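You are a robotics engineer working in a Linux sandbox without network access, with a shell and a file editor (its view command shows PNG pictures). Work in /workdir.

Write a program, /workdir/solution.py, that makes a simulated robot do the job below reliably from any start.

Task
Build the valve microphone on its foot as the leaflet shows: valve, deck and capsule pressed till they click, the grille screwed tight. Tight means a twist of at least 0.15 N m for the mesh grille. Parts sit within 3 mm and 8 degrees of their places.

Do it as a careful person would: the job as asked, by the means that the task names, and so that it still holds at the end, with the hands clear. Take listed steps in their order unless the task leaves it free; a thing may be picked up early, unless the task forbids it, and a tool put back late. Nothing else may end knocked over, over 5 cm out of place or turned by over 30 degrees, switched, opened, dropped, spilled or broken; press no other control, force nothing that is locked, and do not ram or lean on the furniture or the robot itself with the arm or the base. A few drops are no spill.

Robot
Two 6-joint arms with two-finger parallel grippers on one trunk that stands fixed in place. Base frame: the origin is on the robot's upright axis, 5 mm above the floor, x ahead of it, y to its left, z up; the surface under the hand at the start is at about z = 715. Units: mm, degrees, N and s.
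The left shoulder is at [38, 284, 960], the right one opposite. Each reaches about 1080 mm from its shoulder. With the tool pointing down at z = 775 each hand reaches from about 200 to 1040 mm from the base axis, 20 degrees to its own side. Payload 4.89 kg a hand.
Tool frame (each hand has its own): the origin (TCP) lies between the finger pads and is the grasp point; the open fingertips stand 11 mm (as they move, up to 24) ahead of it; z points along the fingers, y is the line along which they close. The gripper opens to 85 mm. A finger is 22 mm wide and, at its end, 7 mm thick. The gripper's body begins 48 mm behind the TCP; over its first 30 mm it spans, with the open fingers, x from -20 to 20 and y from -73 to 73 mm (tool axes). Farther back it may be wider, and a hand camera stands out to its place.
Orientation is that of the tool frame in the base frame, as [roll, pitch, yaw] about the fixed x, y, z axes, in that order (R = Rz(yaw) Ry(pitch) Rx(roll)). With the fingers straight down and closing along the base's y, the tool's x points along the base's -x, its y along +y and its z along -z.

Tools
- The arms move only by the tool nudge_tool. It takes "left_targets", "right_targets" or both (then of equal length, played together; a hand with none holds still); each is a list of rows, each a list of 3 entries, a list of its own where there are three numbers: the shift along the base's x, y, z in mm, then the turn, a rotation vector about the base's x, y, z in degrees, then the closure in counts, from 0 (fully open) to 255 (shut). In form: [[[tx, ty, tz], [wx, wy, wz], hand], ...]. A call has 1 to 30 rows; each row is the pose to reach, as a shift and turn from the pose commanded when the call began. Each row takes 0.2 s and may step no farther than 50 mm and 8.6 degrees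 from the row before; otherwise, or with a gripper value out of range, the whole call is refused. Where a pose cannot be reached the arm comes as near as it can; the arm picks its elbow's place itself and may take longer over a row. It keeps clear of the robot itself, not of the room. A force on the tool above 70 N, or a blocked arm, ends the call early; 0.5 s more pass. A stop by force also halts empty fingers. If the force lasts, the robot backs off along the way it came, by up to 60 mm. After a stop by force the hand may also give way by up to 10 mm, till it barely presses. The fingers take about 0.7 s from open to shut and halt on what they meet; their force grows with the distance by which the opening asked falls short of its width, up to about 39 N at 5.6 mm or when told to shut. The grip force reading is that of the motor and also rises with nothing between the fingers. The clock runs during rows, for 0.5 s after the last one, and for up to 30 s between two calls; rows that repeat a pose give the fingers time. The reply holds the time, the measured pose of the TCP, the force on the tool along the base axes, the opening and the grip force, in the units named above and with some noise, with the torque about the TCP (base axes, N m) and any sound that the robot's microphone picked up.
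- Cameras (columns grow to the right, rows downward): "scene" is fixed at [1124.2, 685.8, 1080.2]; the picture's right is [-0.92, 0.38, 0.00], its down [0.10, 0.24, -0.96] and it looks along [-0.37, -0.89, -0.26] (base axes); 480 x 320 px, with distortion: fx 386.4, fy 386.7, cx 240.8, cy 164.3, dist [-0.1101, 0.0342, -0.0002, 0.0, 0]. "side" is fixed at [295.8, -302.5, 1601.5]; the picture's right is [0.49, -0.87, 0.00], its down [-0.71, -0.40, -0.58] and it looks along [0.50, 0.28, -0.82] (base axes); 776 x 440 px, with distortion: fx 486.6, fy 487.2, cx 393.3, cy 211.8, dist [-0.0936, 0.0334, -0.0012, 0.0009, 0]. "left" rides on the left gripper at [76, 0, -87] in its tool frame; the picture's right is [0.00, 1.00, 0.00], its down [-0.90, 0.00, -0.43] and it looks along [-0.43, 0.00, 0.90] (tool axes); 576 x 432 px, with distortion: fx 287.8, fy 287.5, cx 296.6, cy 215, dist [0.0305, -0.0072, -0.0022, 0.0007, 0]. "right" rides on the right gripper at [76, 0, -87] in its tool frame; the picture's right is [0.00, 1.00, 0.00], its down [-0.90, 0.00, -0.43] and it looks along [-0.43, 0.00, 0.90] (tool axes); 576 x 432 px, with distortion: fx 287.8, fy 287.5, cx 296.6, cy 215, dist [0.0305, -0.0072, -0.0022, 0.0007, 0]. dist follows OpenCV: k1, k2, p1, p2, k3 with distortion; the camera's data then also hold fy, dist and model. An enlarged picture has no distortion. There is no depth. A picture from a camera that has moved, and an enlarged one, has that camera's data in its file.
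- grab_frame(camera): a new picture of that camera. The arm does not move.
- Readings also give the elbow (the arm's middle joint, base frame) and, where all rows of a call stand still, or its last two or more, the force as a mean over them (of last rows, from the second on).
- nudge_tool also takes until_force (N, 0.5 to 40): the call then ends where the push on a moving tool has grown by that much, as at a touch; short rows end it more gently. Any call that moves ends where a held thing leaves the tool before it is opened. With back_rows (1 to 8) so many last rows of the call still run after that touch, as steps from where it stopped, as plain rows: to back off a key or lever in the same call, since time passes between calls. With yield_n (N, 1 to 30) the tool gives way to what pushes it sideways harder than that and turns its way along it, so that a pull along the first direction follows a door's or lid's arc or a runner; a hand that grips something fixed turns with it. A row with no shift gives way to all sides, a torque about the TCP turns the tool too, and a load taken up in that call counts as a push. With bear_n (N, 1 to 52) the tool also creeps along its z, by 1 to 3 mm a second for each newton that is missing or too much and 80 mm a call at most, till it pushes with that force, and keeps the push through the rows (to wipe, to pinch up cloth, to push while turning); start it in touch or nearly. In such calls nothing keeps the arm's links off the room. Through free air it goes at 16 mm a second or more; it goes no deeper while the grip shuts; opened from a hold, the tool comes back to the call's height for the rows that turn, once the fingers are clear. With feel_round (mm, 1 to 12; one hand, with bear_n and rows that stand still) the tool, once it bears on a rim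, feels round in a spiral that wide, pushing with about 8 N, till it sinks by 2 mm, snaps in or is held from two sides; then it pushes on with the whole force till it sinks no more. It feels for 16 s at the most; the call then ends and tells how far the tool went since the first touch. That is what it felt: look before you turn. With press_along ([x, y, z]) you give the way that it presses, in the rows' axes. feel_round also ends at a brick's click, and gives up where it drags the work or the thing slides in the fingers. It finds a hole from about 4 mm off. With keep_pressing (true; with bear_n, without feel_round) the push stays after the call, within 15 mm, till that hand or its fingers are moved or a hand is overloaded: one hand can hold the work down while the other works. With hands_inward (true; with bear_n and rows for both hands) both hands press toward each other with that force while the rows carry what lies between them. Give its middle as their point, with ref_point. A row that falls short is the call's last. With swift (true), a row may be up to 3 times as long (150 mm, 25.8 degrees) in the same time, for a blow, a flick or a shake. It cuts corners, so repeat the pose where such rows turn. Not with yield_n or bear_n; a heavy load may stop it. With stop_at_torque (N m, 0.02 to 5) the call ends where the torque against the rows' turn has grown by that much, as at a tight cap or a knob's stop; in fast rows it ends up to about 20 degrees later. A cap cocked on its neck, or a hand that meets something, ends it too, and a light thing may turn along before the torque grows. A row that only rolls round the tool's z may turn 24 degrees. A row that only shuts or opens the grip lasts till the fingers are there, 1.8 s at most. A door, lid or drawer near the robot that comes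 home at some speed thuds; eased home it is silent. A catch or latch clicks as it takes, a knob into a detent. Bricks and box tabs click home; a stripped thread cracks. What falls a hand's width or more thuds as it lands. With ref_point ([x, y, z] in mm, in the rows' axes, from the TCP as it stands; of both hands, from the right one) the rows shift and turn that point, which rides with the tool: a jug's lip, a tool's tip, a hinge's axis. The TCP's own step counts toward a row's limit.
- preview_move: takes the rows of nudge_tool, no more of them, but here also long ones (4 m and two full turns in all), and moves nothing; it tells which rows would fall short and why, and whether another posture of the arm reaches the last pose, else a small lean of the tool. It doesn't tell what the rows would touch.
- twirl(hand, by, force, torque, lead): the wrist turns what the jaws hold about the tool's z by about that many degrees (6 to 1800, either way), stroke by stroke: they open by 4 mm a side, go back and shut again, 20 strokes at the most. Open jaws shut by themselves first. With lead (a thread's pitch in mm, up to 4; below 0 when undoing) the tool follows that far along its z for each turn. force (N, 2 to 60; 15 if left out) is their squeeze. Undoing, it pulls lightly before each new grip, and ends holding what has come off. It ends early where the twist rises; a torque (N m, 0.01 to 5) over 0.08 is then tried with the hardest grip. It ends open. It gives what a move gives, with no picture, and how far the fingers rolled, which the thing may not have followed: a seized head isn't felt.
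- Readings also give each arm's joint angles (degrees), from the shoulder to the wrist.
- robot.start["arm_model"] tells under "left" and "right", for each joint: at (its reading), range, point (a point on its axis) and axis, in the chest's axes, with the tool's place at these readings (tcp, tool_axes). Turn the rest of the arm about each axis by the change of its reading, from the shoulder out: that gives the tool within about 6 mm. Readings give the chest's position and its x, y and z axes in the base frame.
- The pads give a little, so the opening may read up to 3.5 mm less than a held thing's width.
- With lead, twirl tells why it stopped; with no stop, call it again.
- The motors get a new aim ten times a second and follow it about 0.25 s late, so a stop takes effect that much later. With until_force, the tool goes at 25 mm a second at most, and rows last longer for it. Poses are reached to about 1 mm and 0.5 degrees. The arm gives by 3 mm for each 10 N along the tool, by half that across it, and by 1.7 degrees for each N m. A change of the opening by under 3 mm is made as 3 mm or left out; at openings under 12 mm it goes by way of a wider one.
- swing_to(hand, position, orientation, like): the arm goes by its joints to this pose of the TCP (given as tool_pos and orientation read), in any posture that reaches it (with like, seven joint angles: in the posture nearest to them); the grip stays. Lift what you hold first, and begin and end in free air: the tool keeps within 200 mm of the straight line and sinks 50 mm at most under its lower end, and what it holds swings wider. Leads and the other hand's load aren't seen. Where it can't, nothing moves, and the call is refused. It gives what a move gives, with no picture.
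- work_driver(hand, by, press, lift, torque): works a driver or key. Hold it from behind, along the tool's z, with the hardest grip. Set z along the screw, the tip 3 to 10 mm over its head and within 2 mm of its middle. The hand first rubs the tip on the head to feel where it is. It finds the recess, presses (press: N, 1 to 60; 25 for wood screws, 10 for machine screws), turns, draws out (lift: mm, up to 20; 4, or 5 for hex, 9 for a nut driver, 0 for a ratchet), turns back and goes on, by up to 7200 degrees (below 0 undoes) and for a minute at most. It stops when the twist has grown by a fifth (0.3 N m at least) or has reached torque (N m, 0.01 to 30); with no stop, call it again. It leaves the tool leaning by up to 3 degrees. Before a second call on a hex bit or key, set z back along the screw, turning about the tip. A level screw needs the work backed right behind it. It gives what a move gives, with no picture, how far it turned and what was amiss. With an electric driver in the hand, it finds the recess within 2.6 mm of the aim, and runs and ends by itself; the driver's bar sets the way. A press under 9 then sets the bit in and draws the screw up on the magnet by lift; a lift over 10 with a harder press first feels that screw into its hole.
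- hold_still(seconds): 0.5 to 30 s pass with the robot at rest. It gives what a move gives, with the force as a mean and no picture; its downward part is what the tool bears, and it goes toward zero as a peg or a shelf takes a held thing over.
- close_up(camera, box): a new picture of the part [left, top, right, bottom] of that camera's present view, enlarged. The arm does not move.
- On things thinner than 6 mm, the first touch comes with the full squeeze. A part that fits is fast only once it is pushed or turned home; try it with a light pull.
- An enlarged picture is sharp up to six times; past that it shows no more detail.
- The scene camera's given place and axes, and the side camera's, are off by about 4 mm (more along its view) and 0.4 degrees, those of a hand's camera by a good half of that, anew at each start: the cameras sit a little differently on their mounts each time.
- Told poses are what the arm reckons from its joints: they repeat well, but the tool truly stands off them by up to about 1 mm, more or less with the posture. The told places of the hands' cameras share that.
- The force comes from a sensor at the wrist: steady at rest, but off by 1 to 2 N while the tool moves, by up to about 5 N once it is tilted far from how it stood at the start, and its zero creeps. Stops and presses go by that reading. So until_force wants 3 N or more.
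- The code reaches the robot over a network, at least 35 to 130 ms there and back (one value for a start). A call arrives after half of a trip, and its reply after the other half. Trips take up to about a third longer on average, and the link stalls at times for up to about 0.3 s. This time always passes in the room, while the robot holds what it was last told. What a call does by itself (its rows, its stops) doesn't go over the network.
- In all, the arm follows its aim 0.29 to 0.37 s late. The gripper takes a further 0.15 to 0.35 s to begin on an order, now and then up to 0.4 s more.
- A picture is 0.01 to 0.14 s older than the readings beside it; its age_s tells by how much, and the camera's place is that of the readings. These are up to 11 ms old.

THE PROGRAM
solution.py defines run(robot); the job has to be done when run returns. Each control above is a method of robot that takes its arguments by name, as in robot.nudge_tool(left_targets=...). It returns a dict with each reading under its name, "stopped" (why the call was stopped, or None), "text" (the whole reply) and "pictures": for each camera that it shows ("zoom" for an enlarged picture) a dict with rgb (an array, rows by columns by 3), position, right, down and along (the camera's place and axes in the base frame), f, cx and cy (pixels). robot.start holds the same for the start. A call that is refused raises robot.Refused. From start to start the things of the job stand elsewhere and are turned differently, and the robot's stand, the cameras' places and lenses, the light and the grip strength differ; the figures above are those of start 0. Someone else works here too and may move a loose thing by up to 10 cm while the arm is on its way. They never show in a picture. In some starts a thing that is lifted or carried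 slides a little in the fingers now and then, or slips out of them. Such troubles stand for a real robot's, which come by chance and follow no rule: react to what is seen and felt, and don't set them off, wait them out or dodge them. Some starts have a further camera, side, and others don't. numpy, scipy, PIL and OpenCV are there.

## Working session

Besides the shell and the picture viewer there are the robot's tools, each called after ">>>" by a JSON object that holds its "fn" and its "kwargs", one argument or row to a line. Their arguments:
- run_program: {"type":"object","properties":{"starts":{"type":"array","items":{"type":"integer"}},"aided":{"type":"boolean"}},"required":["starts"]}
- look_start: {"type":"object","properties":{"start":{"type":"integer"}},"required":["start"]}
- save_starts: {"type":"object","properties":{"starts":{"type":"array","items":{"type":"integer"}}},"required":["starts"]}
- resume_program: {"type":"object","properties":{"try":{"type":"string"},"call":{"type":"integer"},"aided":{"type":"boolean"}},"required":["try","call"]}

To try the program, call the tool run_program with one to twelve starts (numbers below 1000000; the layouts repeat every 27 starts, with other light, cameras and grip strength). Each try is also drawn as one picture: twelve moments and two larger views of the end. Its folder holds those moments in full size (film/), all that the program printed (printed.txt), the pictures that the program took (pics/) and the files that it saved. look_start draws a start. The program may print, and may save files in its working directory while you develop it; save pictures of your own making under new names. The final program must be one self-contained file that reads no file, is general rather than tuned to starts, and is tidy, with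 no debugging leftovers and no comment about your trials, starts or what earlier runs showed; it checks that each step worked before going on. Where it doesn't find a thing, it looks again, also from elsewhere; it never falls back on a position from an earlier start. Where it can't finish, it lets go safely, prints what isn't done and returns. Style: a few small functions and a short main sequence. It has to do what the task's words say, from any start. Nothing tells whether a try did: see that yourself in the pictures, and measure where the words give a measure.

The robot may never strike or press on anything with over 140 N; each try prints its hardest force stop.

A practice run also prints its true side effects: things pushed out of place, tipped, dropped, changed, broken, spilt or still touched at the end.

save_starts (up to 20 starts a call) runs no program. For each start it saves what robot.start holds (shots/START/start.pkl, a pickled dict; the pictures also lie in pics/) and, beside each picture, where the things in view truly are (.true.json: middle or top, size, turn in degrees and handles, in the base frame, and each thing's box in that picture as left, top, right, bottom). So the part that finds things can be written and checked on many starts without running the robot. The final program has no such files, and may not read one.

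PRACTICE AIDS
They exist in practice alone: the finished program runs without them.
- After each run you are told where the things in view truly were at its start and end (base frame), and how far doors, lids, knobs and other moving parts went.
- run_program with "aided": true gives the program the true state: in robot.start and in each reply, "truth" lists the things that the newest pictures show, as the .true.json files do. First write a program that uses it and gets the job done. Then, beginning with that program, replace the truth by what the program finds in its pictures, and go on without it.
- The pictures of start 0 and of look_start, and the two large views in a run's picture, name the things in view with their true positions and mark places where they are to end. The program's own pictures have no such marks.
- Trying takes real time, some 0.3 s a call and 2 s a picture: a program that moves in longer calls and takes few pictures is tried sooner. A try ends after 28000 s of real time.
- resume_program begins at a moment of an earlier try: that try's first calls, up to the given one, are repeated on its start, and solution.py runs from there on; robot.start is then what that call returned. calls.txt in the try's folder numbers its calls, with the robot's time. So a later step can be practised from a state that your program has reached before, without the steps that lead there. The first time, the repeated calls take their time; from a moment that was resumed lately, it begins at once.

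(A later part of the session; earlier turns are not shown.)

```bash
cd /workdir && cat src/p5_plan.py src/p8_grasp.py; cat tr.py stub.py mk.py ed.py lg.sh
```

```text
# ---------------------------------------------------------------- keeping clear

LINK_RADII = (56, 61, 44, 46, 46, 46)
BOARD_THICKNESS = 12


def robot_balls(side, joints, width, load=None):
    """Centres and radii of the balls that make up an arm, with the points of a load in its tool frame."""
    poses, links = chain(side, joints)
    hand = hand_balls(round(width))
    if load is not None:
        hand = np.vstack([hand, np.c_[load, np.zeros(len(load))]])
    centres, radii = [apply(poses, hand[:, :3])], [hand[:, 3]]
    for ends, radius, count in zip(links, LINK_RADII, (12, 4, 15, 6, 5, 5)):
        centres.append(np.linspace(*ends, count, axis=-2))
        radii.append(np.full(count, radius))
    return np.concatenate(centres, -2), np.concatenate(radii)


class World:
    """What is known of the bench: its height, the board, the parts and whatever else stands there."""

    def __init__(self, arms):
        self.arms, self.parts, self.scans, self.mishaps = arms, {}, [], []
        self.table, self.board, self.clutter, self.margin = 850, None, None, 0
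        self.builder = self.size = self.ground = None

    @property
    def foot(self):
        return self.parts['foot']

    @property
    def to_do(self):
        return list(SEATS)[len(self.foot.built) if self.parts else 0:]

    def partner(self, arm):
        return self.arms[arm is self.arms[0]]

    def others(self, part):
        """The other parts, beginning with the foot."""
        return [other for other in self.parts.values() if other.name != part.name]

    def beyond_board(self, points):
        pose, half = self.board
        return norm(np.maximum(abs(apply(inv(pose), points)[..., :2]) - half, 0), axis=-1)

    def level(self, points):
        """The height of the table or the board under the points."""
        return self.table + BOARD_THICKNESS * (self.beyond_board(points) == 0)

    def floor(self, points):
        """Distance from the table top and the board."""
        height = points[..., 2] - self.table
        if self.board is None:
            return height
        beyond, above = self.beyond_board(points), height - BOARD_THICKNESS
        return np.minimum(height, np.where(above > 0, np.hypot(beyond, above), np.where(beyond > 0, beyond, above)))

    def clearance(self, arm, joints, width=None, ignore=()):
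        """The least distance from the arm and its load, at these joint angles, to anything else.

        With a width it is the room for close work with that opening: the load is left out, and
        distances count the more, the better the thing's place is known.
        """
        reachable, close = ~np.isnan(joints).any(-1), width is not None
        load = apply(arm.held, arm.part.rim) if arm.part and not close else None
        centres, radii = robot_balls(arm.side, joints[reachable], width if close else arm.width, load)
        exact, rough = (np.where(radii < 4, 5, 2), 0.4) if close else (np.ones(len(radii)), 1)
        gaps = (self.floor(centres) - radii) * exact
        if self.clutter:
            gaps = np.minimum(gaps, (self.clutter.distance(centres) - radii - self.margin) * rough - close)
        for part in self.parts.values():
            if part.name not in ignore and part is not arm.part:
                near = np.nonzero(norm(centres - part.middle, axis=-1) < part.reach + radii + 30)
                gap = (part.distance(centres[near]) - radii[near[1]]) * (exact[near[1]] if part.name == 'foot' else 1)
                gaps[near] = np.minimum(gaps[near], gap)
        for other in self.arms:
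            if other is not arm and other.name not in ignore:
                large = radii > 20
                theirs, sizes = robot_balls(other.side, other.joints, 85)
                gap = norm(centres[:, large, None] - theirs[sizes > 10], axis=-1) - sizes[sizes > 10] - 40
                gaps[:, large] = np.minimum(gaps[:, large], gap.min(-1) - radii[large])
        result = np.full(reachable.shape, -99.0)
        result[reachable] = gaps.min(-1)
        return result


def joint_line(start, goal):
    return np.linspace(start, goal, int(abs(goal - start) @ (1, 1, 0.7, 0.4, 0.4, 0.2) / 2) + 2)


def detour(arm, pose, k, random):
    """The k-th try at a pose by which to leave or reach this one: above it, anywhere round it, or drawn in."""
    if k <= 5:
        return shift(z=40 * k) @ pose
    out = (pose[:3, 3] - arm_base(arm.side)) * (1, 1, 0)
    move = random.normal(size=3) * 12 * (k % 10) if k % 3 else unit(out) * random.uniform(260, 450) - out
    return shift(*move + UP * random.uniform(0, 200)) @ pose


def route(world, arm, goal):
    """Joint angles along a clear way to the goal pose: straight, or over things, or by a detour."""
    start, end = arm.joints, joints_for(arm.side, goal, leeway=4)
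    if np.isnan(end).any():
        raise NoWay('a pose is out of reach')
    margins = world.clearance(arm, np.array([start, end])) - 1
    random = np.random.default_rng(0)
    for k in range(300):
        detours = [detour(arm, pose, k, random) for pose in (arm.pose, goal)]
        corners = [start, *(q for q in joints_for(arm.side, np.array(detours)) if k and not np.isnan(q).any()), end]
        way = np.vstack([joint_line(a, b) for a, b in zip(corners, corners[1:])])
        gained = 1.3 * np.arange(len(way))
        wanted = np.minimum(20 - k / 22, np.minimum(margins[0] + gained, margins[1] + gained[::-1]))
        if all((world.clearance(arm, way[::n]) > wanted[::n]).all() for n in (7, 1)):
            return way
    raise NoWay('no clear way for the %s arm' % arm.name)


def travel(world, arm, goal):
    """Take the tool to the goal through free air; if it meets something, go back and allow more room."""
    way = route(world, arm, goal)
    fine = chain(arm.side, np.vstack([np.linspace(a, b, 4)[1:] for a, b in zip(way, way[1:])]))[0]
    rows = [arm.pose]
    for pose, following in zip(fine, fine[1:]):
        move, rotation = difference(rows[-1], following)
        if norm(move) > 42 or norm(rotation) > 8:
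            rows.append(pose)
    reply = arm.follow(rows[1:] + [goal, goal])
    if re.search('blocked|force', reply['stopped'] or ''):
        reached = np.argmin([norm(np.concatenate(difference(row, arm.pose))) for row in rows])
        arm.follow(rows[max(reached - 1, 0)::-1])
        world.margin += 10
    unhindered(reply)


def visit(world, arm, poses):
    """Go to each of the poses to which there is a way."""
    for pose in poses:
        with contextlib.suppress(NoWay):
            travel(world, arm, pose)
            yield pose


def viewpoints(world, arm, point, distances, count, pitches=(-12, 0, 12), leans=(0, 12, 24, 36), room=35):
    """Tool poses from which the hand's camera sees the point, from sides that differ as much as they can."""
    sideways = unit(np.cross(point - arm_base(arm.side), UP))
    fan = [turn(z=angle)[:3, :3] @ sideways * lean for lean in leans for angle in (0, 50, -50)[:3 if lean > 20 else 1]]
    axes = (np.array([turn(*lean) for lean in fan])[:, None, None]
            @ np.array([turn(z=yaw) for yaw in range(-135, 136, 15)])[:, None]
            @ np.array([turn(y=-pitch) @ DOWN for pitch in pitches])).reshape(-1, 4, 4)
    sight = arm.eye[:3, :3] @ unit(np.array([0, -0.2, 1]))
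    poses = np.vstack([shift(*point) @ axes @ shift(*-arm.eye[:3, 3] - d * sight) for d in distances])
    ways = poses[:, :3, :3] @ sight
    usable = (ways[:, 2] < -0.8) | (min(pitches) > 45)
    usable[usable] = world.clearance(arm, joints_for(arm.side, poses[usable])) > room
    poses, ways, chosen = poses[usable], ways[usable], []
    marks = np.c_[ways, 0.25 * poses[:, :3, 0]]
    gaps = 1 - norm(ways - ways.sum(0) / max(len(ways), 1), axis=1)
    for _ in range(min(count, len(poses))):
        distance = norm(marks - marks[gaps.argmax()], axis=1)
        chosen.append(poses[gaps.argmax()])
        gaps = distance if len(chosen) == 1 else np.minimum(gaps, distance)
    return chosen


# ---------------------------------------------------------------- choosing grasps

# For each part: the radius that the pads hold, how near they may come to the end that lies away
# from the hand, whether that end is the part's top, and how little such a hold is liked.
HOLDS = {'can': [(10.54, 9.5, False, 0), (10.54, 14.8, False, 1), (10.54, 6, True, 1)],
         'card': [(11.8, 4.2, False, 0), (11.8, 8.5, False, 15), (19.67, 7, True, 1)],
         'valve': [(8.93, 18, False, 0), (8.93, 18, True, 1)],
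         'deck': [(19.75, 2.5, False, 0), (19.75, 8, False, 10), (19.75, 13, False, 25), (19.75, 2.5, True, 1)],
         'capsule': [(14.95, 8.6, False, 0), (14.95, 13, False, 15), (14.95, 2, True, 1)],
         'ring': [(24.2, 1.4, False, 0), (24.2, 1.4, True, 0), (24.2, 5, False, 20), (24.2, 5, True, 20)],
         'tube': [(24, 50, False, 0), (24, 50, True, 0)],
         'grille': [(24.28, 14, False, 0), (24.28, 22, True, 1)],
         'foam': [(29.47, 18, False, 0), (29.47, 24, True, 1)]}

# How the pads may lie on a part: the tool's tilt against the part's axis, where that axis crosses the
# pads (off their middle, and in from their end), and how little such a grip is liked.
TILTS = [(0, 0, 3.5, 0)] + [(sign * tilt, sign * aside, depth, cost) for tilt, aside, depth, cost in (
    (8, 2, 3.5, 1.5), (15, 3.75, 3.5, 3), (22, 5.5, 3.5, 4.5), (30, 7.5, 3.5, 6), (36, 7.5, 3.5, 7.5), (42, 7.5, 3.5, 9),
    (45, 0, 3.5, 13), (52, 7.5, 3.5, 15), (60, 0, 3.5, 20), (75, 0, 4, 25), (90, 0, 7, 30), (90, 0, 3, 35))
    for sign in (1, -1)]
BEARINGS = np.array([turn(z=angle) for angle in np.arange(0, 360, 7.5)])
HALF_TURN = len(BEARINGS) // 2
NEVER, OPENING, STANDOFF = 1000, 11, 50

Grip = collections.namedtuple('Grip', 'pose width cost')


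def pads_at(low, width, tilt, aside, depth):
    """The tool's pose in a part's frame, with the pads' lowest point at height low."""
    height = low + 3.5 + (7.5 - abs(aside)) * abs(np.sin(np.radians(tilt)))
    return shift(z=height) @ DOWN @ turn(y=-tilt) @ shift(-aside, 0, depth - fingertip(width))


def end_for_end(part):
    return shift(z=part.height) @ turn(y=180)


def grips(part):
    """The ways to hold the part, each at bearing zero, the best first."""
    options = [Grip((end_for_end(part) if top else turn()) @ pads_at(low * part.size, 2 * radius * part.size, *tilt),
                    2 * radius * part.size, cost + extra)
               for radius, low, top, extra in HOLDS[part.name] for *tilt, cost in TILTS]
    return sorted(options, key=lambda grip: grip.cost)


def awkwardness(world, arm, poses, width, rise, ignore=(), back=STANDOFF):
    """How tight it is to grip or let go at these tool poses, and to carry straight up from there; NEVER if too tight."""
    backs = [poses @ shift(z=-z) for z in np.linspace(0, back, 4)]
    rises = [shift(z=z) @ poses for z in np.linspace(0, rise, int(rise / 25) + 2)]
    joints = joints_for(arm.side, np.array(backs + rises))
    room = np.where(np.isnan(joints).any((0, 2)), 0, 20.0)
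    for k, q in enumerate(joints):
        alive, opened = room > 1.5, k < len(backs) and width > 0
        if alive.any():
            room[alive] = np.minimum(room[alive], world.clearance(arm, q[alive], width + OPENING * opened, ignore))
    spare = np.nan_to_num(np.minimum(joints - JOINT_RANGE[0], JOINT_RANGE[1] - joints).min((0, 2)))
    lean = 1 + poses[:, 2, 2]
    failed = sum(norm((poses - pose) * (60, 60, 60, 1), axis=(1, 2)) < 40 for pose in world.mishaps)
    return np.where(room > 1.5, 40 / np.maximum(room, 1.5) + 30 / (3 + spare) + 30 * lean ** 2 + 20 * failed, NEVER)


def spins(pose):
    """The pose, turned about the vertical to all bearings."""
    return shift(*pose[:3, 3]) @ BEARINGS @ frame(axes=pose[:3, :3])


def on_foot(world, pose):
    return norm((pose - world.foot.pose)[:2, 3]) < world.foot.radius


def headroom(world, part, pose):
    """How far the part has to rise from this pose to be free."""
    lowest = apply(pose, part.rim)[:, 2].min()
    return max(45, on_foot(world, pose) * (world.foot.pose[2, 3] + world.foot.height + 20 - lowest))


def plan_grasp(world, arm, part, goals):
    """The best grip with which the arm can take the part to one of these poses, however turned; else None."""
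    chosen, outlooks = Grip(None, 0, NEVER), [outlook(world, part, spins(goal)) for goal in goals]
    for grip in grips(part):
        if grip.cost + 4 + np.min(outlooks) > chosen.cost:
            break
        taking = grip.cost + awkwardness(world, arm, part.pose @ BEARINGS @ grip.pose, grip.width,
                                         headroom(world, part, part.pose), [part.name])
        for goal, later in zip(goals, outlooks):
            if taking.min() + later.min() + 2 > chosen.cost or (on_foot(world, goal) and abs(grip.pose[2, 2]) < 0.6):
                continue
            giving = later + awkwardness(world, arm, spins(goal) @ grip.pose, grip.width, headroom(world, part, goal),
                                         [part.name])
            keyed = part.spin_known and on_foot(world, goal)
            costs = taking + (np.minimum(giving, np.roll(giving, HALF_TURN)) if keyed else giving.min())
            if costs.min() < chosen.cost:
                chosen = Grip(BEARINGS[costs.argmin()] @ grip.pose, grip.width, costs.min())
    return chosen if chosen.cost < NEVER else None


def outlook(world, part, poses):
    """How awkward it would be to take the part up again from these poses, by its top, and to set it upright."""
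    if abs(poses[0, 2, 2]) > 0.3:
        return np.zeros(len(poses))
    radius, low, *_ = np.multiply(HOLDS[part.name][0], part.size)
    poses = np.array([shift(*pose[:3, 3]) @ turn(z=bearing(pose[:3, 2])) @ turn(y=90) for pose in poses])
    ends = [turn(), end_for_end(part)][:1 + (part.name in REVERSIBLE)]
    return np.min([awkwardness(world, world.builder, poses @ end @ turn(z=spin) @ pads_at(low, 2 * radius, tilt, 0, 3.5),
                               2 * radius, 45, [part.name, *SIDES])
                   for end in ends for spin in (0, 180) for tilt in (45, -45)], 0).clip(0, 100)


def seats(world, part):
    """The poses in which the part belongs on the foot, but for a turn about its axis."""
    seat = world.foot.pose @ shift(z=SEATS[part.name][0] * part.size)
    return [seat, seat @ end_for_end(part)] if part.name in REVERSIBLE else [seat]


def free_spots(world, arm, part):
    """A few places on the bench where this arm can put the part down and the building arm has room."""
    spots = world.foot.pose[:3, 3] + grid(400, 20)
    spots = spots[[cv2.pointPolygonTest(world.ground, spot[:2].tolist(), False) > 0 for spot in spots]]
    spots[:, 2] = world.level(spots)
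    spots = spots[(world.level(spots[:, None] + grid(1, 2) * (part.reach + 6)) == spots[:, 2:]).all(1)]
    room = np.min([norm((spots - other.middle)[:, :2], axis=1) - other.reach for other in world.others(part)], 0)
    merit = np.minimum(room - part.radius, 90)
    above = np.array([shift(*spot + UP * 60) @ BEARINGS[::12] @ DOWN for spot in spots])
    for worker in {arm, world.builder}:
        joints = joints_for(worker.side, above)
        merit += np.clip(world.clearance(worker, joints, ignore=[*SIDES, *BODIES]).max(1), -20, 30)
        merit -= 0.1 * np.maximum(norm(spots - arm_base(worker.side), axis=1) - 750, 0)
    chosen = []
    for spot in spots[np.argsort(-merit)]:
        if all(norm(spot - other) > 70 for other in chosen):
            chosen.append(spot)
    return chosen[:3]


def rests(part):
    """The tilts at which the part may be put down: upright, or on its side; from there a card falls upright."""
    side = 65 if part.name == 'card' else 90
    return (0,), (side, -side)


def stands(world, arm, part, tilts):
    """Poses at free spots in which the part rests with its axis tilted by so much."""
    poses = [turn(y=tilt) @ shift(z=-part.height / 2) for tilt in tilts]
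    return [shift(*spot - UP * apply(pose, part.rim)[:, 2].min()) @ pose
            for spot in free_spots(world, arm, part) for pose in poses]
"development runner: traces mic.py, saves overlays and checkpoints"
import sys,time,traceback,os
os.environ['OPENBLAS_NUM_THREADS']='1'
from dev import *
cv2.setNumThreads(1)
S=dict(t=0,n=0,d=0,t0=time.time());LOG=None
def log(*a):
    global LOG
    LOG=LOG or open('log.txt','w');print('%4d %6.1f'%(S['n'],S['t']),' '*S['d'],*a,file=LOG,flush=True)
class Proxy:
    def __init__(s,r): s.r=r;s.start=r.start;s.Refused=r.Refused
    def __getattr__(s,k):
        f=getattr(s.r,k)
        def g(**a):
            S['n']+=1;r=f(**a);S['t']=r.get('time',S['t']);S['last']=r
            heard=re.findall('heard:.*',r['text']);opt={x:y for x,y in a.items() if x in('bear_n','until_force','feel_round','stop_at_torque')}
            if r['stopped'] or heard or 'bear_n' in a:
                h='left' if 'left_targets' in a else 'right'
                log('>',*heard,h[0],opt,r.get(h+'_tool_pos'),'F',r.get(h+'_contact_force'),'M',r.get(h+'_wrist_torque'),'w',r.get(h+'_width'),(r['stopped'] or '')[:(45 if 'changed by' in (r['stopped'] or '') else 170)])
            return r
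        return g
def brief(x):
    if isinstance(x,(Part,Arm)): return x.name
    if isinstance(x,str): return x
    if isinstance(x,Grip): return 'grip(tilt %d cost %.0f)'%(np.degrees(np.arccos(-x.pose[2,2]*.99999))*np.sign(-x.pose[2,0]+1e-9),x.cost)
    if isinstance(x,(float,bool,np.floating)): return '%.2f'%x
    return ''
def trace(name):
    f=getattr(mic,name)
    def g(*a,**k):
        log(name,*filter(None,map(brief,a)));S['d']+=1
        try:
            r=f(*a,**k)
            if brief(r): log('=',brief(r))
            return r
        except Trouble as e:
            if not hasattr(e,'told'): e.told=1;log('!!',type(e).__name__,e);S['bad']=S.get('bad',0)+1
            raise
        finally: S['d']-=1
    setattr(mic,name,g)
_locate=mic.locate
def locate2(part,views,spread,axes=np.eye(3),hiders=(),width=None,**k):
    p0=part.pose;m0=part.middle;r=_locate(part,views,spread,axes,hiders,width,**k);who=sys._getframe(1).f_code.co_name
    if who not in('likeliest','likely_feet'):
        for v in views[-2:]: show(v,[part],f'{who}_{part.name} {r:.2f}',hiders,width)
        log('fit#%d'%N[0],who,part.name,len(views),'%.2f'%r,(part.middle-m0)@axes,difference(p0,part.pose)[1]@axes,'sw %.2f'%part.swell)
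    return r
mic.locate=locate2
def checkpoint(world,tag):
    robot=world.arms[0].robot;r=robot.hold_still(seconds=.5);os.makedirs('/workdir/ck',exist_ok=True)
    pickle.dump((world,S['n']),open(f'/workdir/ck/{start_no()}_{r["time"]}.pkl','wb'))
    log('CHECKPOINT',tag,'real %.0f'%(time.time()-S['t0']));S.setdefault('ck',[]).append(f"{tag[:4]}@{S['n']}")
def run(robot):
    for n in 'map_bench find_foot find_parts examine pick set_down show_underside lower insert check_seat press screw fetch let_go seek_foot empty_hands move_foot'.split():
        if hasattr(mic,n): trace(n)
    if robot.start['time']>1: robot.start['pictures']=pickle.load(open('/workdir/shots/1/start.pkl','rb'))['pictures']
    robot=Proxy(robot);survey0,build0=mic.survey,mic.build_in
    def survey(world):
        if robot.start['time']<1: survey0(world);log(world.builder.name,world.size,{k:p.middle.round().tolist() for k,p in world.parts.items()});return
        t=robot.start['time'];f=min(glob.glob(f'/workdir/ck/{start_no()}_*.pkl'),key=lambda f:abs(float(f[:-4].split('_')[-1])-t))
        w,S['n']=pickle.load(open(f,'rb'));world.__dict__.update(w.__dict__)
        for a in world.arms: a.robot=robot;a.__dict__.setdefault('opening',85);a.__dict__.setdefault('clicks_owed',0);a.read(robot.start)
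    def build_in(world,name):
        if name in world.foot.built: return
        if os.path.exists('/workdir/CK') and S.get('name')!=name: checkpoint(world,name)
        if S.get('name')!=name: S['bad']=0
        if S['bad']>3: raise RuntimeError('too many mishaps')
        S['name']=name
        log('=====',name);S['world']=world;return build0(world,name)
    mic.survey,mic.build_in=survey,build_in
    try: mic.run(robot)
    except Exception as e: log(traceback.format_exc());print('EXC',repr(e))
    w=S.get('world');print('built',w and len(w.foot.built),'t',S['t'],'real %.0f'%(time.time()-S['t0']),*S.get('ck',[])[-2:])
import sys;sys.path.insert(0,'/workdir')
from tr import run
import glob,sys
src=''.join(open(f).read() for f in sorted(glob.glob('/workdir/src/p*.py')))
open('/workdir/mic.py','w').write(src)
if 'final' in sys.argv: open('/workdir/solution.py','w').write(src)
print(src.count('\n'),'lines')
def sub(f,a,b):
    f='/workdir/src/'+[x for x in __import__('os').listdir('/workdir/src') if x.startswith(f)][0] if len(f)<4 else f
    s=open(f).read();assert s.count(a)==1,(f,s.count(a),a);open(f,'w').write(s.replace(a,b))
def put(f,name,text):
    "replace a top-level def or class by text"
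    import re
    f='/workdir/src/'+[x for x in __import__('os').listdir('/workdir/src') if x.startswith(f)][0]
    s=open(f).read();m=re.search(r'^(def|class) %s\b.*?(?=\n\n\n|\Z)'%name,s,re.S|re.M);assert m,name
    rest=s[m.end():]
    open(f,'w').write((s[:m.start()]+text.strip('\n')+(rest or '\n')) if text else s[:m.start()]+rest[3:] if rest else s[:m.start()-2])
#!/bin/bash
# compact log: lg.sh run from to
awk -v a=${2:-0} -v b=${3:-99999} '$1>=a && $1<=b' runs/$1/log.txt | grep -v -E 'plan_grasp|let_go|fetch' | sed -E "s/ +/ /g; s/stopped in row ([0-9]+) \((left|right) hand\):/r\1/; s/the force on th.*//; s/'//g; s/until_force/uf/; s/\[ /[/g; s/ \]/]/g; s/, /,/g" | cut -c1-${W:-170}
```

```bash
cd /workdir && mkdir -p bak/c9 && cp src/*.py bak/c9/ && W=200 ./lg.sh 048_start4 694 800; echo; grep -n -B12 -A3 "missed the capsule" runs/048_start1/log.txt | cut -c1-200
```

```text
 694 1359.3 CHECKPOINT foam real 1974
 694 1359.3 ===== foam
 694 1359.3 examine right foam
 699 1371.8 fit#250 examine foam 2 0.90 [0.15 0.58 0.62] [0.02 0.12 -0.] sw 0.15
 699 1371.8 fit#252 examine foam 2 0.30 [1.12 -0.78 4.33] [-0.15 -1.04 0.] sw 0.82
 699 1371.8 fit#254 examine foam 2 0.90 [-0.03 -0. 0.02] [0. 0.01 0.] sw 0.14
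 699 1371.8 pick right foam grip(tilt 0 cost 6)
 702 1378.4 fit#255 pick foam 1 0.85 [-0.28 -0.12 -0.06] [-0. -0. -0.] sw 0.19
 702 1378.4 fit#257 pick foam 3 0.86 [-0.06 -0.07 -0.25] [-0. -0.01 0.] sw 0.28
 705 1385.0 > r {} [638.9,-168.6,758.4] F [0.1,0.4,1.9] M [-0.05,0.03,-0.01] w 64.5 r1 the held thing left the tool; the commanded pose is now the measured one
 705 1385.0 !! Lost the fingers missed the foam
 705 1385.0 empty_hands
 709 1390.0 find_parts
 734 1408.2 = 1.00
 734 1408.2 ===== foam
 734 1408.2 examine right foam
 739 1420.7 fit#259 examine foam 2 0.90 [0.08 -0.41 -0.36] [0.09 0. 0.] sw 0.27
 739 1420.7 fit#261 examine foam 2 0.26 [1.19 -0.6 5.31] [-0.13 -0.99 0.] sw 1.02
 739 1420.7 fit#263 examine foam 2 0.90 [-0.02 0. 0.02] [0. 0.01 0.] sw 0.25
 739 1420.7 pick right foam grip(tilt 0 cost 6)
 742 1427.9 fit#264 pick foam 1 0.86 [-0.19 0.27 0.15] [0. -0. 0.] sw 0.36
 742 1427.9 fit#266 pick foam 3 0.84 [-0.06 0.1 0.07] [0. -0.01 0.] sw 0.24
 746 1436.2 > r {uf: 6} [638.2,-169.5,804.0] F [0.3,-0.4,1.4] M [0.06,0.05,-0.03] w 56.0 r9 the held thing left the tool; the commanded pose is now the measured one
 746 1436.2 !! Lost the foam slipped out of the fingers
 746 1436.2 empty_hands
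 750 1441.1 seek_foot right
 764 1478.3 fit#268 seek_foot foot 3 0.73 [-1.26 0.09 -0.56] [-0.01 0. -2.72] sw 0.00
 764 1478.3 fit#270 seek_foot foot 3 0.74 [-0.04 -0.03 -0.01] [-0. 0. -1.4] sw 0.00
 764 1478.3 find_parts
 790 1502.7 = 1.00
 790 1502.7 ===== foam
 790 1502.7 examine right foam
 795 1515.1 fit#272 examine foam 2 0.89 [0.24 -0.2 -0.63] [-0.03 0.05 -0.] sw 0.33
 795 1515.1 fit#274 examine foam 2 0.26 [1.27 -0.34 5.78] [0.3 -0.48 0.] sw 1.27
 795 1515.1 fit#276 examine foam 2 0.89 [-0.02 -0.01 -0.] [0. 0.01 -0.] sw 0.32
 795 1515.1 pick right foam grip(tilt 0 cost 6)
 798 1522.3 fit#277 pick foam 1 0.82 [-0.05 0.25 0.16] [-0. -0. 0.] sw 0.40
 798 1522.3 fit#279 pick foam 3 0.86 [-0.03 0.09 0.15] [0. -0.01 0.] sw 0.30

126- 257  382.2  check_seat left deck 2.50
127- 258  382.2   fit#82 check_seat deck 1 0.95 [-0.15  0.48 -0.52] [0.13 0.08 0.  ] sw -0.27
128- 259  383.4  CHECKPOINT capsule real 466
129- 259  383.4  ===== capsule
130- 259  383.4  fetch capsule
131- 259  383.4   examine left capsule
132- 265  394.9    fit#84 examine capsule 2 0.88 [-0.7   0.23  0.2 ] [0.28 0.31 0.  ] sw -0.19
133- 265  394.9    fit#86 examine capsule 2 0.56 [ 0.64  0.26 -6.24] [-0.34  0.21 -0.  ] sw -0.16
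134- 265  394.9    fit#88 examine capsule 2 0.88 [-0.02  0.03 -0.01] [-0. -0. -0.] sw -0.20
135- 265  394.9   pick left capsule grip(tilt 0 cost 8)
136- 269  405.1    fit#89 pick capsule 1 0.78 [-0.37  0.06  0.03] [-0. -0.  0.] sw -0.14
137- 269  405.1    fit#91 pick capsule 3 0.78 [-0.06 -0.01  0.  ] [-0. -0. -0.] sw -0.14
138: 272  411.2    !! Lost the fingers missed the capsule
139- 272  411.2  empty_hands
140- 272  411.2   let_go left
141- 276  416.6  find_parts
```

```bash
cd /workdir && for s in 0 1 4 6 9 11; do echo "== $s"; grep check_hold runs/048_start$s/log.txt | awk '{$1=$1};1' | cut -d' ' -f1,5,7- | sed -E 's/\[ /[/g; s/ \]/]/g' | awk 'NR%2==1' | cut -c1-80 | paste - - - | cut -c1-250; done | head -70; cat dev.py
```

```text
== 0
142 can 0.85 [0.41 0.02 0.38] [-0.02 -0.73 -0.] sw 0.10	161 can 0.76 [0.69 -0.03 -0.09] [0.1 -0.46 0.] sw -1.59	164 can 0.74 [0.64 -0.13 -0.1] [0.1 -0.71 -0.] sw -1.45
167 can 0.67 [0.6 -0.17 -0.12] [0.13 -0.67 -0.] sw -1.37	189 card 0.81 [-0.23 0.04 -0.34] [-0.01 -0.3 0.81] sw -0.33	192 card 0.75 [-0.22 0.03 -0.33] [-0.03 -0.38 0.8] sw -0.33
195 card 0.76 [-0.22 0.03 -0.32] [-0.03 -0.39 0.57] sw -0.32	218 valve 0.72 [0.08 -0.09 -0.08] [-0.33 -0.46 -0.] sw -0.48	221 valve 0.70 [0.03 -0.08 0.01] [-0.25 -0.64 0.] sw -0.27
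224 valve 0.66 [-0.08 -0.09 0.02] [-0.23 -0.41 0.] sw -0.08	259 deck 0.78 [0.06 -0.08 -0.27] [0.01 -0.18 0.] sw 0.23	266 deck 0.81 [-0.54 -0.1 -1.13] [-0.02 -1.25 -0.] sw 0.62
269 deck 0.80 [-0.57 -0.09 -1.13] [0.03 -1.22 -0.] sw 0.65	291 capsule 0.67 [0.12 0.01 -0.57] [0.36 0.08 -0.] sw -0.31	294 capsule 0.74 [0.08 -0.07 -0.47] [0.25 -0.33 0.] sw -0.18
297 capsule 0.71 [-0.05 0.01 -0.47] [0.3 -0.17 -0.] sw 0.13	336 ring 0.87 [0.04 0. 0.18] [0.01 0.22 -0.] sw 0.15	339 ring 0.85 [0.03 0.03 0.21] [-0.06 0.23 -0.] sw 0.12
342 ring 0.80 [0.03 0.03 0.22] [-0.04 0.23 -0.] sw 0.12	366 tube 0.82 [0.25 -0.21 0.23] [0.06 0.15 0.] sw 0.09	369 tube 0.79 [-0.1 -0.19 0.1] [0.11 0.35 -0.] sw -0.23
372 tube 0.79 [-0.1 -0.18 0.1] [0.11 0.33 -0.] sw -0.22	395 grille 0.63 [0.05 -0.13 -0.08] [-0.07 -0.05 -0.] sw 0.16	398 grille 0.66 [0.04 -0.1 -0.18] [-0.19 0.2 0.] sw 0.06
401 grille 0.63 [0.05 -0.09 -0.17] [-0.18 0.2 0.] sw 0.05		
== 1
141 can 0.85 [-0.04 -0.02 -0.27] [-0.05 -0.47 -0.] sw -0.50	144 can 0.85 [-0.04 -0.02 -0.27] [-0.05 -0.59 0.] sw -0.51	147 can 0.71 [-0.04 -0.03 -0.23] [-0.09 -0.75 0.] sw -0.44
169 card 0.81 [-0.25 -0.04 -0.14] [-0.06 -0.57 -0.1] sw 0.19	172 card 0.83 [-0.23 -0.03 -0.17] [-0.07 -0.52 0.13] sw 0.11	175 card 0.81 [-0.22 -0.01 -0.17] [-0.06 -0.54 0.19] sw 0.09
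196 valve 0.73 [-0.04 0.13 -0.23] [0.07 -0.36 0.] sw -0.34	199 valve 0.76 [-0.01 0.07 -0.23] [0.17 -0.34 -0.] sw -0.38	202 valve 0.70 [-0.04 0.06 -0.19] [0.19 -0.36 -0.] sw -0.29
232 deck 0.80 [-0.04 0.05 -0.17] [0.13 0.32 -0.] sw -0.31	239 deck 0.82 [-0.04 0.02 -0.24] [0.04 0.47 0.] sw -0.36	242 deck 0.82 [-0.04 0.02 -0.24] [0.05 0.47 0.] sw -0.36
316 capsule 0.77 [0.24 0.07 -0.13] [0.06 0.42 -0.] sw 0.59	335 capsule 0.68 [0.04 0.08 -0.41] [0.06 -0.16 0.] sw 0.48	338 capsule 0.82 [0.24 0.05 -0.29] [0.1 -0.71 0.] sw 0.02
341 capsule 0.80 [0.22 0.11 -0.28] [0.17 -0.8 -0.] sw 0.08	376 ring 0.90 [0.09 0.02 -0.04] [0.21 -0.01 0.] sw -0.23	379 ring 0.91 [0.08 0.01 -0.01] [0.22 -0.02 0.] sw -0.20
382 ring 0.84 [0.09 0.01 -0.] [0.22 -0.05 0.] sw -0.23	404 tube 0.78 [-0.13 0.08 -0.04] [-0.09 0.19 0.] sw -0.05	407 tube 0.83 [-0.14 0.09 -0.04] [-0.12 0.18 0.] sw -0.07
410 tube 0.80 [-0.15 0.1 -0.04] [-0.11 0.17 0.] sw -0.08	433 grille 0.72 [0.12 -0.11 0.11] [0.03 0.1 -0.] sw 0.08	436 grille 0.76 [0.1 -0.11 0.07] [0.07 0.15 -0.] sw 0.06
439 grille 0.76 [0.1 -0.1 0.07] [0.07 0.16 -0.] sw 0.05		
== 4
138 can 0.88 [-0.19 0.07 -1.09] [-0.04 0.31 -0.] sw -1.37	158 can 0.77 [0.09 0.12 0.04] [0.15 -0.23 0.] sw -1.96	161 can 0.79 [0.1 0.11 0.05] [0.21 -0.38 -0.] sw -1.97
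164 can 0.74 [0.06 0.11 0.05] [0.22 -0.41 -0.] sw -1.86	192 card 0.78 [0.2 0.08 0.2] [-0.01 -0.41 -0.53] sw 0.12	195 card 0.82 [0.18 0.05 0.23] [-0.04 -0.45 -0.93] sw 0.20
198 card 0.82 [0.18 0.05 0.23] [-0.04 -0.43 -0.83] sw 0.19	211 card 0.83 [0.21 0.05 0.3] [-0. -0.75 -0.76] sw 0.26	214 card 0.81 [0.22 0.05 0.32] [-0. -0.72 -0.82] sw 0.28
227 card 0.84 [0.25 0.05 0.39] [-0.01 -1.23 -0.73] sw 0.34	230 card 0.82 [0.25 0.05 0.38] [-0. -1.21 -0.92] sw 0.33	261 card 0.83 [0.37 0.02 0.25] [-0.07 -0.24 0.66] sw -0.26
264 card 0.83 [0.38 0. 0.25] [-0.08 -0.35 0.78] sw -0.27	267 card 0.82 [0.38 0.01 0.25] [-0.07 -0.35 0.65] sw -0.27	289 valve 0.71 [0.4 -0.1 0.1] [-0.37 -0.25 -0.] sw -0.08
292 valve 0.69 [0.33 -0.07 0.26] [-0.41 -0.5 0.] sw 0.24	295 valve 0.62 [0.3 -0.07 0.26] [-0.34 -0.44 0.] sw 0.28	372 deck 0.81 [0.05 -0.02 0.08] [-0.11 -0.34 -0.] sw -0.21
379 deck 0.77 [-0.62 0.03 -0.34] [-0.12 -0.7 -0.] sw 0.70	382 deck 0.76 [-0.62 0.04 -0.33] [-0.11 -0.7 0.] sw 0.70	395 deck 0.75 [-0.5 0.06 0.11] [-0.22 -0.93 0.] sw 0.88
398 deck 0.76 [-0.49 0.06 0.11] [-0.19 -0.99 0.] sw 0.84	411 deck 0.75 [-0.4 0.06 0.43] [-0.16 -0.84 0.] sw 0.98	414 deck 0.75 [-0.41 0.05 0.44] [-0.2 -0.81 0.] sw 1.01
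484 deck 0.83 [-0.31 0.09 -0.15] [0.08 -0.42 0.] sw 0.26	491 deck 0.32 [1.06 -0.09 1.43] [0.02 -3.26 -0.] sw 0.44	494 deck 0.85 [-0.01 0. 0.03] [0.03 -0. 0.] sw 0.08
526 capsule 0.82 [0.02 -0.1 -0.2] [0.1 -0.4 0.] sw -0.23	529 capsule 0.64 [0.05 -0.11 -0.19] [0.11 -0.73 0.] sw -0.27	532 capsule 0.66 [0.05 -0.11 -0.21] [0.12 -0.72 -0.] sw -0.30
565 ring 0.90 [0.21 -0.01 0.08] [0.05 -0.31 0.] sw -0.68	568 ring 0.85 [-0.79 -0.08 0.23] [-0.01 0.01 0.] sw -0.75	571 ring 0.86 [-0.78 -0.06 0.22] [0.01 -0.02 0.] sw -0.74
600 tube 0.39 [0.35 -0.12 0.62] [0.03 -0.62 0.] sw -0.43	603 tube 0.79 [0.85 -0.01 1.46] [-0.01 0.19 0.] sw -1.18	606 tube 0.76 [0.9 -0.02 1.47] [0. 0.27 0.] sw -1.11
628 grille 0.76 [-0.12 0.01 0.28] [0.11 -0.66 0.] sw 0.65	631 grille 0.76 [-0.12 0.01 0.27] [0.12 -0.6 -0.] sw 0.64	634 grille 0.74 [-0.12 0.01 0.26] [0.11 -0.61 -0.] sw 0.63
== 6
142 can 0.90 [0.22 -0.05 0.25] [-0. -0.26 -0.] sw 1.16	163 can 0.81 [0.41 0.04 0.22] [0.19 -1.57 0.] sw -0.69	166 can 0.78 [0.4 0.05 0.21] [0.16 -1.55 -0.] sw -0.66
169 can 0.64 [0.4 0.05 0.22] [0.15 -1.64 -0.] sw -0.63	191 card 0.84 [0.52 -0.02 -0.11] [-0.04 0.01 -6.84] sw 0.38	211 card 0.72 [0.13 0.24 -0.1] [0.04 -0.59 0.67] sw -0.28
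214 card 0.79 [0.09 0.21 -0.03] [-0.01 -0.52 0.47] sw -0.12	217 card 0.79 [0.09 0.21 -0.03] [0.02 -0.5 0.39] sw -0.13	238 valve 0.78 [0.3 -0.05 0.11] [0.45 -0.55 0.] sw -0.42
241 valve 0.76 [0.22 -0.04 0.22] [0.44 -1.03 -0.] sw -0.13	244 valve 0.74 [0.14 -0.05 0.24] [0.38 -0.94 -0.] sw 0.05	275 deck 0.71 [0.08 0.13 -0.12] [0.06 -0.64 0.] sw 0.06
282 deck 0.77 [0.03 0.16 -0.13] [0.18 -0.31 -0.] sw 0.11	285 deck 0.79 [0.03 0.14 -0.13] [0.17 -0.32 -0.] sw 0.14	316 capsule 0.76 [0.28 0.04 -0.23] [-0.05 -0.16 -0.] sw -0.54
319 capsule 0.74 [0.3 0.03 -0.24] [-0.05 -0.15 -0.] sw -0.59	322 capsule 0.76 [0.28 0.03 -0.23] [-0.07 -0.18 -0.] sw -0.54	354 ring 0.89 [-0.06 -0.01 0.04] [-0.02 -0.35 -0.] sw 0.04
357 ring 0.89 [-0.11 -0.06 0.04] [-0. -0.44 -0.] sw -0.08	360 ring 0.83 [-0.08 -0.06 0.02] [-0. -0.43 0.] sw -0.01	382 tube 0.76 [0.18 0.22 -0.15] [0.12 -0.01 -0.] sw -0.30
385 tube 0.78 [0.19 0.26 -0.11] [0.13 -0.04 -0.] sw -0.28	388 tube 0.76 [0.21 0.26 -0.11] [0.13 -0.06 -0.] sw -0.30	410 grille 0.59 [-0.58 -0.22 -0.25] [-0.04 2.73 0.] sw -0.11
413 grille 0.51 [0.88 -0.17 -0.17] [0.02 -2.49 0.] sw 0.14	434 grille 0.61 [-0.55 -0.14 -0.19] [0.02 2.48 -0.] sw -0.06	437 grille 0.61 [-0.49 -0.14 -0.28] [0.02 2.44 0.] sw -0.09
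458 grille 0.54 [-0.22 -0.13 -0.28] [0.02 1.35 0.] sw -0.08	500 grille 0.71 [0.05 0.02 -0.37] [0.12 -0.03 -0.] sw -0.26	503 grille 0.72 [0.07 0.01 -0.4] [0.11 0.05 -0.] sw -0.34
506 grille 0.73 [0.05 0.01 -0.41] [0.11 0.11 -0.] sw -0.31		
== 9
143 can 0.90 [0.29 0.05 -0.32] [0.12 -1.12 0.] sw -1.09	146 can 0.83 [0.25 0.05 -0.28] [0.08 -1.38 -0.] sw -0.95	149 can 0.76 [0.17 0.07 -0.29] [0.13 -1.08 -0.] sw -0.81
171 card 0.80 [0.13 0.01 -0.04] [-0.08 -0.59 0.34] sw -0.12	174 card 0.80 [0.12 0.01 -0.04] [-0.07 -0.55 0.49] sw -0.10	177 card 0.81 [0.12 0.01 -0.04] [-0.08 -0.56 0.48] sw -0.11
199 valve 0.76 [0.2 -0.1 -0.03] [-0.04 -0.19 -0.] sw -0.23	202 valve 0.77 [0.15 -0.11 0.11] [-0.1 -0.4 -0.] sw 0.05	205 valve 0.70 [0.11 -0.09 0.15] [-0.1 -0.36 0.] sw 0.17
233 deck 0.80 [-0.2 0. -0.4] [0.01 -0.22 -0.] sw -0.22	240 deck 0.82 [-0.21 -0. -0.41] [0.01 -0.17 -0.] sw -0.23	243 deck 0.84 [-0.21 -0.01 -0.41] [-0. -0.2 -0.] sw -0.24
273 capsule 0.75 [0.07 -0. 0.02] [0.08 -0.37 0.] sw 0.23	292 capsule 0.75 [0.06 -0.08 0.33] [-0.13 0.31 0.] sw 0.44	295 capsule 0.78 [0.05 -0.11 0.39] [-0.09 0.22 -0.] sw 0.50
298 capsule 0.79 [0.02 -0.12 0.37] [-0.09 0.35 -0.] sw 0.57	334 ring 0.87 [0.06 0.05 0.26] [-0.21 0.1 -0.] sw 0.05	337 ring 0.96 [0.09 0.01 0.23] [-0.26 0.16 -0.] sw -0.03
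340 ring 0.88 [0.12 0.03 0.24] [-0.24 0.13 -0.] sw -0.11	364 tube 0.86 [0.04 0.06 0.06] [0.27 0.09 0.] sw 0.22	367 tube 0.84 [0.02 0.05 0.03] [0.25 0.13 0.] sw 0.21
370 tube 0.84 [-0. 0.05 0.03] [0.24 0.17 0.] sw 0.24	393 grille 0.62 [-0.17 0.01 -0.32] [0.06 0.1 0.] sw -0.13	396 grille 0.74 [-0.12 -0. -0.3] [0.04 0.06 -0.] sw -0.16
399 grille 0.74 [-0.15 -0.01 -0.31] [0.04 0.11 -0.] sw -0.13		
== 11
143 can 0.84 [-0.39 0.11 0.49] [-0.15 1.96 0.] sw -2.44	162 can 0.69 [0.14 0.31 -0.43] [0.26 0.64 -0.] sw -2.56	180 can 0.77 [-0.54 0.12 0.18] [0.07 -0.31 0.] sw -2.02
198 can 0.71 [0.21 0.02 -0.42] [0.11 -0.04 0.] sw -2.60	201 can 0.76 [0.19 0.07 -0.34] [0.18 -0.58 0.] sw -2.53	204 can 0.67 [0.11 0.15 -0.35] [0.29 -0.68 -0.] sw -2.35
226 card 0.81 [0.24 -0.03 0.02] [-0.09 -0.22 0.16] sw -0.46	229 card 0.79 [0.2 -0.04 0.04] [-0.01 -0.23 0.16] sw -0.34	232 card 0.79 [0.25 -0.01 0.05] [-0.02 -0.29 0.09] sw -0.48
254 valve 0.71 [0.36 -0.12 0.14] [-0.02 -0.39 -0.] sw -0.60	257 valve 0.74 [0.34 -0.11 0.18] [-0.01 -0.73 -0.] sw -0.52	260 valve 0.72 [0.36 -0.12 0.17] [-0.04 -0.61 0.] sw -0.56
289 deck 0.83 [0.19 0.15 -0.02] [0.03 -0.36 0.] sw -0.28	296 deck 0.81 [-0.52 0.1 -0.8] [0.05 -6.44 0.] sw -0.07	299 deck 0.79 [-0.6 0.12 -0.73] [0.04 -6.41 -0.] sw -0.06
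327 capsule 0.81 [0.18 0.07 0.17] [0. 0.12 0.] sw 0.63	346 capsule 0.74 [0.06 0.01 -0.14] [-0.03 -0.5 -0.] sw -0.06	349 capsule 0.74 [0.07 0.03 -0.17] [0.01 -0.41 -0.] sw -0.13
352 capsule 0.73 [0.06 0.01 -0.18] [-0.02 -0.39 0.] sw -0.11	384 ring 0.89 [-0.01 0.06 0.34] [0.01 -0.07 0.] sw -0.13	387 ring 0.91 [0.5 0.02 0.73] [-0.15 -0.32 -0.] sw 0.87
390 ring 0.85 [0.52 -0. 0.73] [-0.13 -0.38 0.] sw 0.92	415 tube 0.79 [-0.28 -0.06 -0.15] [-0.15 0.28 0.] sw -0.10	418 tube 0.75 [-0.32 -0.02 -0.13] [-0.11 0.34 0.] sw -0.01
421 tube 0.71 [-0.37 -0.03 -0.14] [-0.11 0.42 -0.] sw 0.02	443 grille 0.68 [-0.05 0.11 -0.26] [0.06 -0.21 0.] sw -0.08	446 grille 0.71 [-0.02 0.12 -0.32] [0.03 -0.17 0.] sw -0.19
449 grille 0.71 [-0.06 0.1 -0.33] [-0.01 -0.04 0.] sw -0.14		
import os,re,pickle,glob,json,numpy as np,cv2
import mic
from mic import *
np.set_printoptions(suppress=True,linewidth=200,precision=2)
def start_no(): return int(re.search(r'start(\d+)',os.getcwd()).group(1))
def short(n): return {'windscreen':'foam'}.get(n.split()[-1],n.split()[-1])
def truth_of(s):
    th={}
    for f in glob.glob(f'/workdir/shots/{s}/pics/*.true.json'):
        for t in json.load(open(f))['things']: th[short(t['name'])]=t
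    f=f'/workdir/runs/008_start{s}/out.pkl'
    if os.path.exists(f):
        for k,t in pickle.load(open(f,'rb'))[0].items(): th.setdefault(short(k),t)
    if s in(7,15): th['foot']['centre']=list(th['foot']['centre']);th['foot']['size']=[{7:118,15:112}[s]]
    return th
N=[0]
def show(view,parts,tag,hiders=(),width=None):
    im=(np.sqrt(view.rgb[...,::-1]/255)*255).astype('u1').copy()
    for p in parts:
        e=visible_edges(p,view,hiders,width)
        if len(e)==0: continue
        uv,n=view.trace(inv(view.pose)@p.pose,e)
        for q in uv: cv2.circle(im,tuple(np.round(q*16).astype(int).clip(-9999,99999).tolist()),10,(0,255,0),-1,cv2.LINE_AA,4)
    cv2.putText(im,tag,(3,14),0,.5,(0,255,255),1)
    os.makedirs('dbg',exist_ok=True);N[0]+=1;cv2.imwrite(f'dbg/{N[0]:03d}_{tag.split()[0]}.jpg',im)
def aim(arm,point,axes,distance):
    "tool pose with these axes whose camera looks at point"
    return frame(point-axes[:3,:3]@(arm.eye[:3,3]+distance*arm.eye[:3,2]),axes[:3,:3])
class Count:
    "robot proxy that knows the time of the last reply"
    def __init__(s,r): s.r=r;s.start=r.start;s.Refused=r.Refused;s.n=0
    def __getattr__(s,k):
        f=getattr(s.r,k)
        def g(**a): s.n+=1;return f(**a)
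        return g
def save(robot,world,tag,*more):
    r=robot.hold_still(seconds=.5)
    for a in world.arms: a.robot=None
    os.makedirs('/workdir/ck',exist_ok=True)
    pickle.dump((world,more),open(f'/workdir/ck/{start_no()}_{r["time"]}.pkl','wb'))
    for a in world.arms: a.robot=robot
    print('CHECKPOINT',tag,'call',robot.n,'t',r['time'],flush=True)
def load(robot):
    t=robot.start['time'];f=min(glob.glob(f'/workdir/ck/{start_no()}_*.pkl'),key=lambda f:abs(float(f[:-4].split('_')[-1])-t))
    print('loaded',f,t);world,more=pickle.load(open(f,'rb'))
    for a in world.arms: a.robot=robot;a.read(robot.start)
    return world,more
def _get(v):
    d={k:x for k,x in v.__dict__.items() if k in('rgb','matrix','tool','eye','f','centre','size')};d['rgb']=cv2.imencode('.png',v.rgb)[1];return d
def _lget(l): return l.args
def _lset(l,a): l.__dict__.update(a) if isinstance(a,dict) else l.__init__(*a)
_linit=Lathe.__init__
def _linit2(l,*a): _linit(l,*a);l.args=a
Lathe.__init__=_linit2;Lathe.__getstate__=_lget;Lathe.__setstate__=_lset
def _set(v,d): v.__dict__.update(d);v.rgb=cv2.imdecode(d['rgb'],1)
View.__getstate__=_get;View.__setstate__=_set
def _cget(c): return {k:x for k,x in c.__dict__.items() if k!='field'}
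def _cset(c,d): c.__dict__.update(d);c.field=ndimage.distance_transform_edt(~c.solid,c.CELL).astype('f4')
Clutter.__getstate__=_cget;Clutter.__setstate__=_cset
def _aget(a): return {k:x for k,x in a.__dict__.items() if k!='robot'}
Arm.__getstate__=_aget
def true_foot(T):
    v=T['valve'];return frame(v['centre'][:2]+[v['foot_top_z'][0]])@turn(z=v['yaw'])@shift(105)
def offline(n,k=None):
    w=pickle.load(open(f'/workdir/data/y{n}.pkl','rb'));m=pickle.load(open(f'/workdir/data/m{n}.pkl','rb'));w.margin=0
    for a,q in zip(w.arms,m['joints']): a.part=None;a.pose=chain(a.side,q)[0]
    w.builder=w.arms[m['k'] if k is None else k]
    w.parts={k:Part(k,p.size,p.pose) for k,p in w.parts.items()};redraw(w)
    pose, half = w.board
    w.ground = cv2.convexHull(np.float32([*apply(pose, grid(1, 2) * (*half, 0)), *(part.middle for part in w.parts.values())])[:, :2].copy())
    for part in w.others(w.foot):
        up=part.pose[2,:3];part.pose=part.pose@turn(z=np.degrees(np.arctan2(up[1], up[0])))
    return w
def blame(w,arm,q,width,ignore):
    c,r=robot_balls(arm.side,q,width);d={'floor':w.floor(c)-r,'clutter':w.clutter.distance(c)-r-6.3}
    for p in w.parts.values():
        if p.name not in ignore: d[p.name]=p.distance(c)-r
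    k=min(d,key=lambda k:d[k].min());i=d[k].argmin();return k,round(float(d[k][i]),1),int(r[i]),c[i].round().tolist()
def topmap(w,tag=''):
    h=w.clutter.solid.sum(-1)*10+w.clutter.CORNER[2]-w.table
    im=cv2.applyColorMap((h.clip(0,400)/400*255).astype('u1'),cv2.COLORMAP_JET);im[h<10]=40
    im=cv2.resize(im,None,fx=4,fy=4,interpolation=cv2.INTER_NEAREST)
    px=lambda p:tuple(((np.array(p[:2])-w.clutter.CORNER[:2]+5)*.4).astype(int)[::-1].tolist())
    if w.board: cv2.polylines(im,[np.array([px(p) for p in apply(w.board[0],grid(1,2)[[0,1,3,2]]*(*w.board[1],0))])],True,(200,200,200))
    for p in w.parts.values(): cv2.circle(im,px(p.middle),int(p.radius*.4),(255,255,255))
    im=im[::-1,::-1].copy();H,W=im.shape[:2]
    for p in w.parts.values(): u,v=px(p.middle);cv2.putText(im,p.name[:3],(W-u+6,H-v),0,.35,(0,255,255))
    for y in range(-800,801,200): u,v=px((220,y));cv2.putText(im,str(y),(W-u-10,H-v),0,.35,(255,255,255))
    for x in range(400,1300,200): u,v=px((x,680));cv2.putText(im,str(x),(W-u,H-v),0,.35,(255,255,255))
    cv2.putText(im,tag,(130,20),0,.7,(255,255,255),2);return im[:,120:-40]
```

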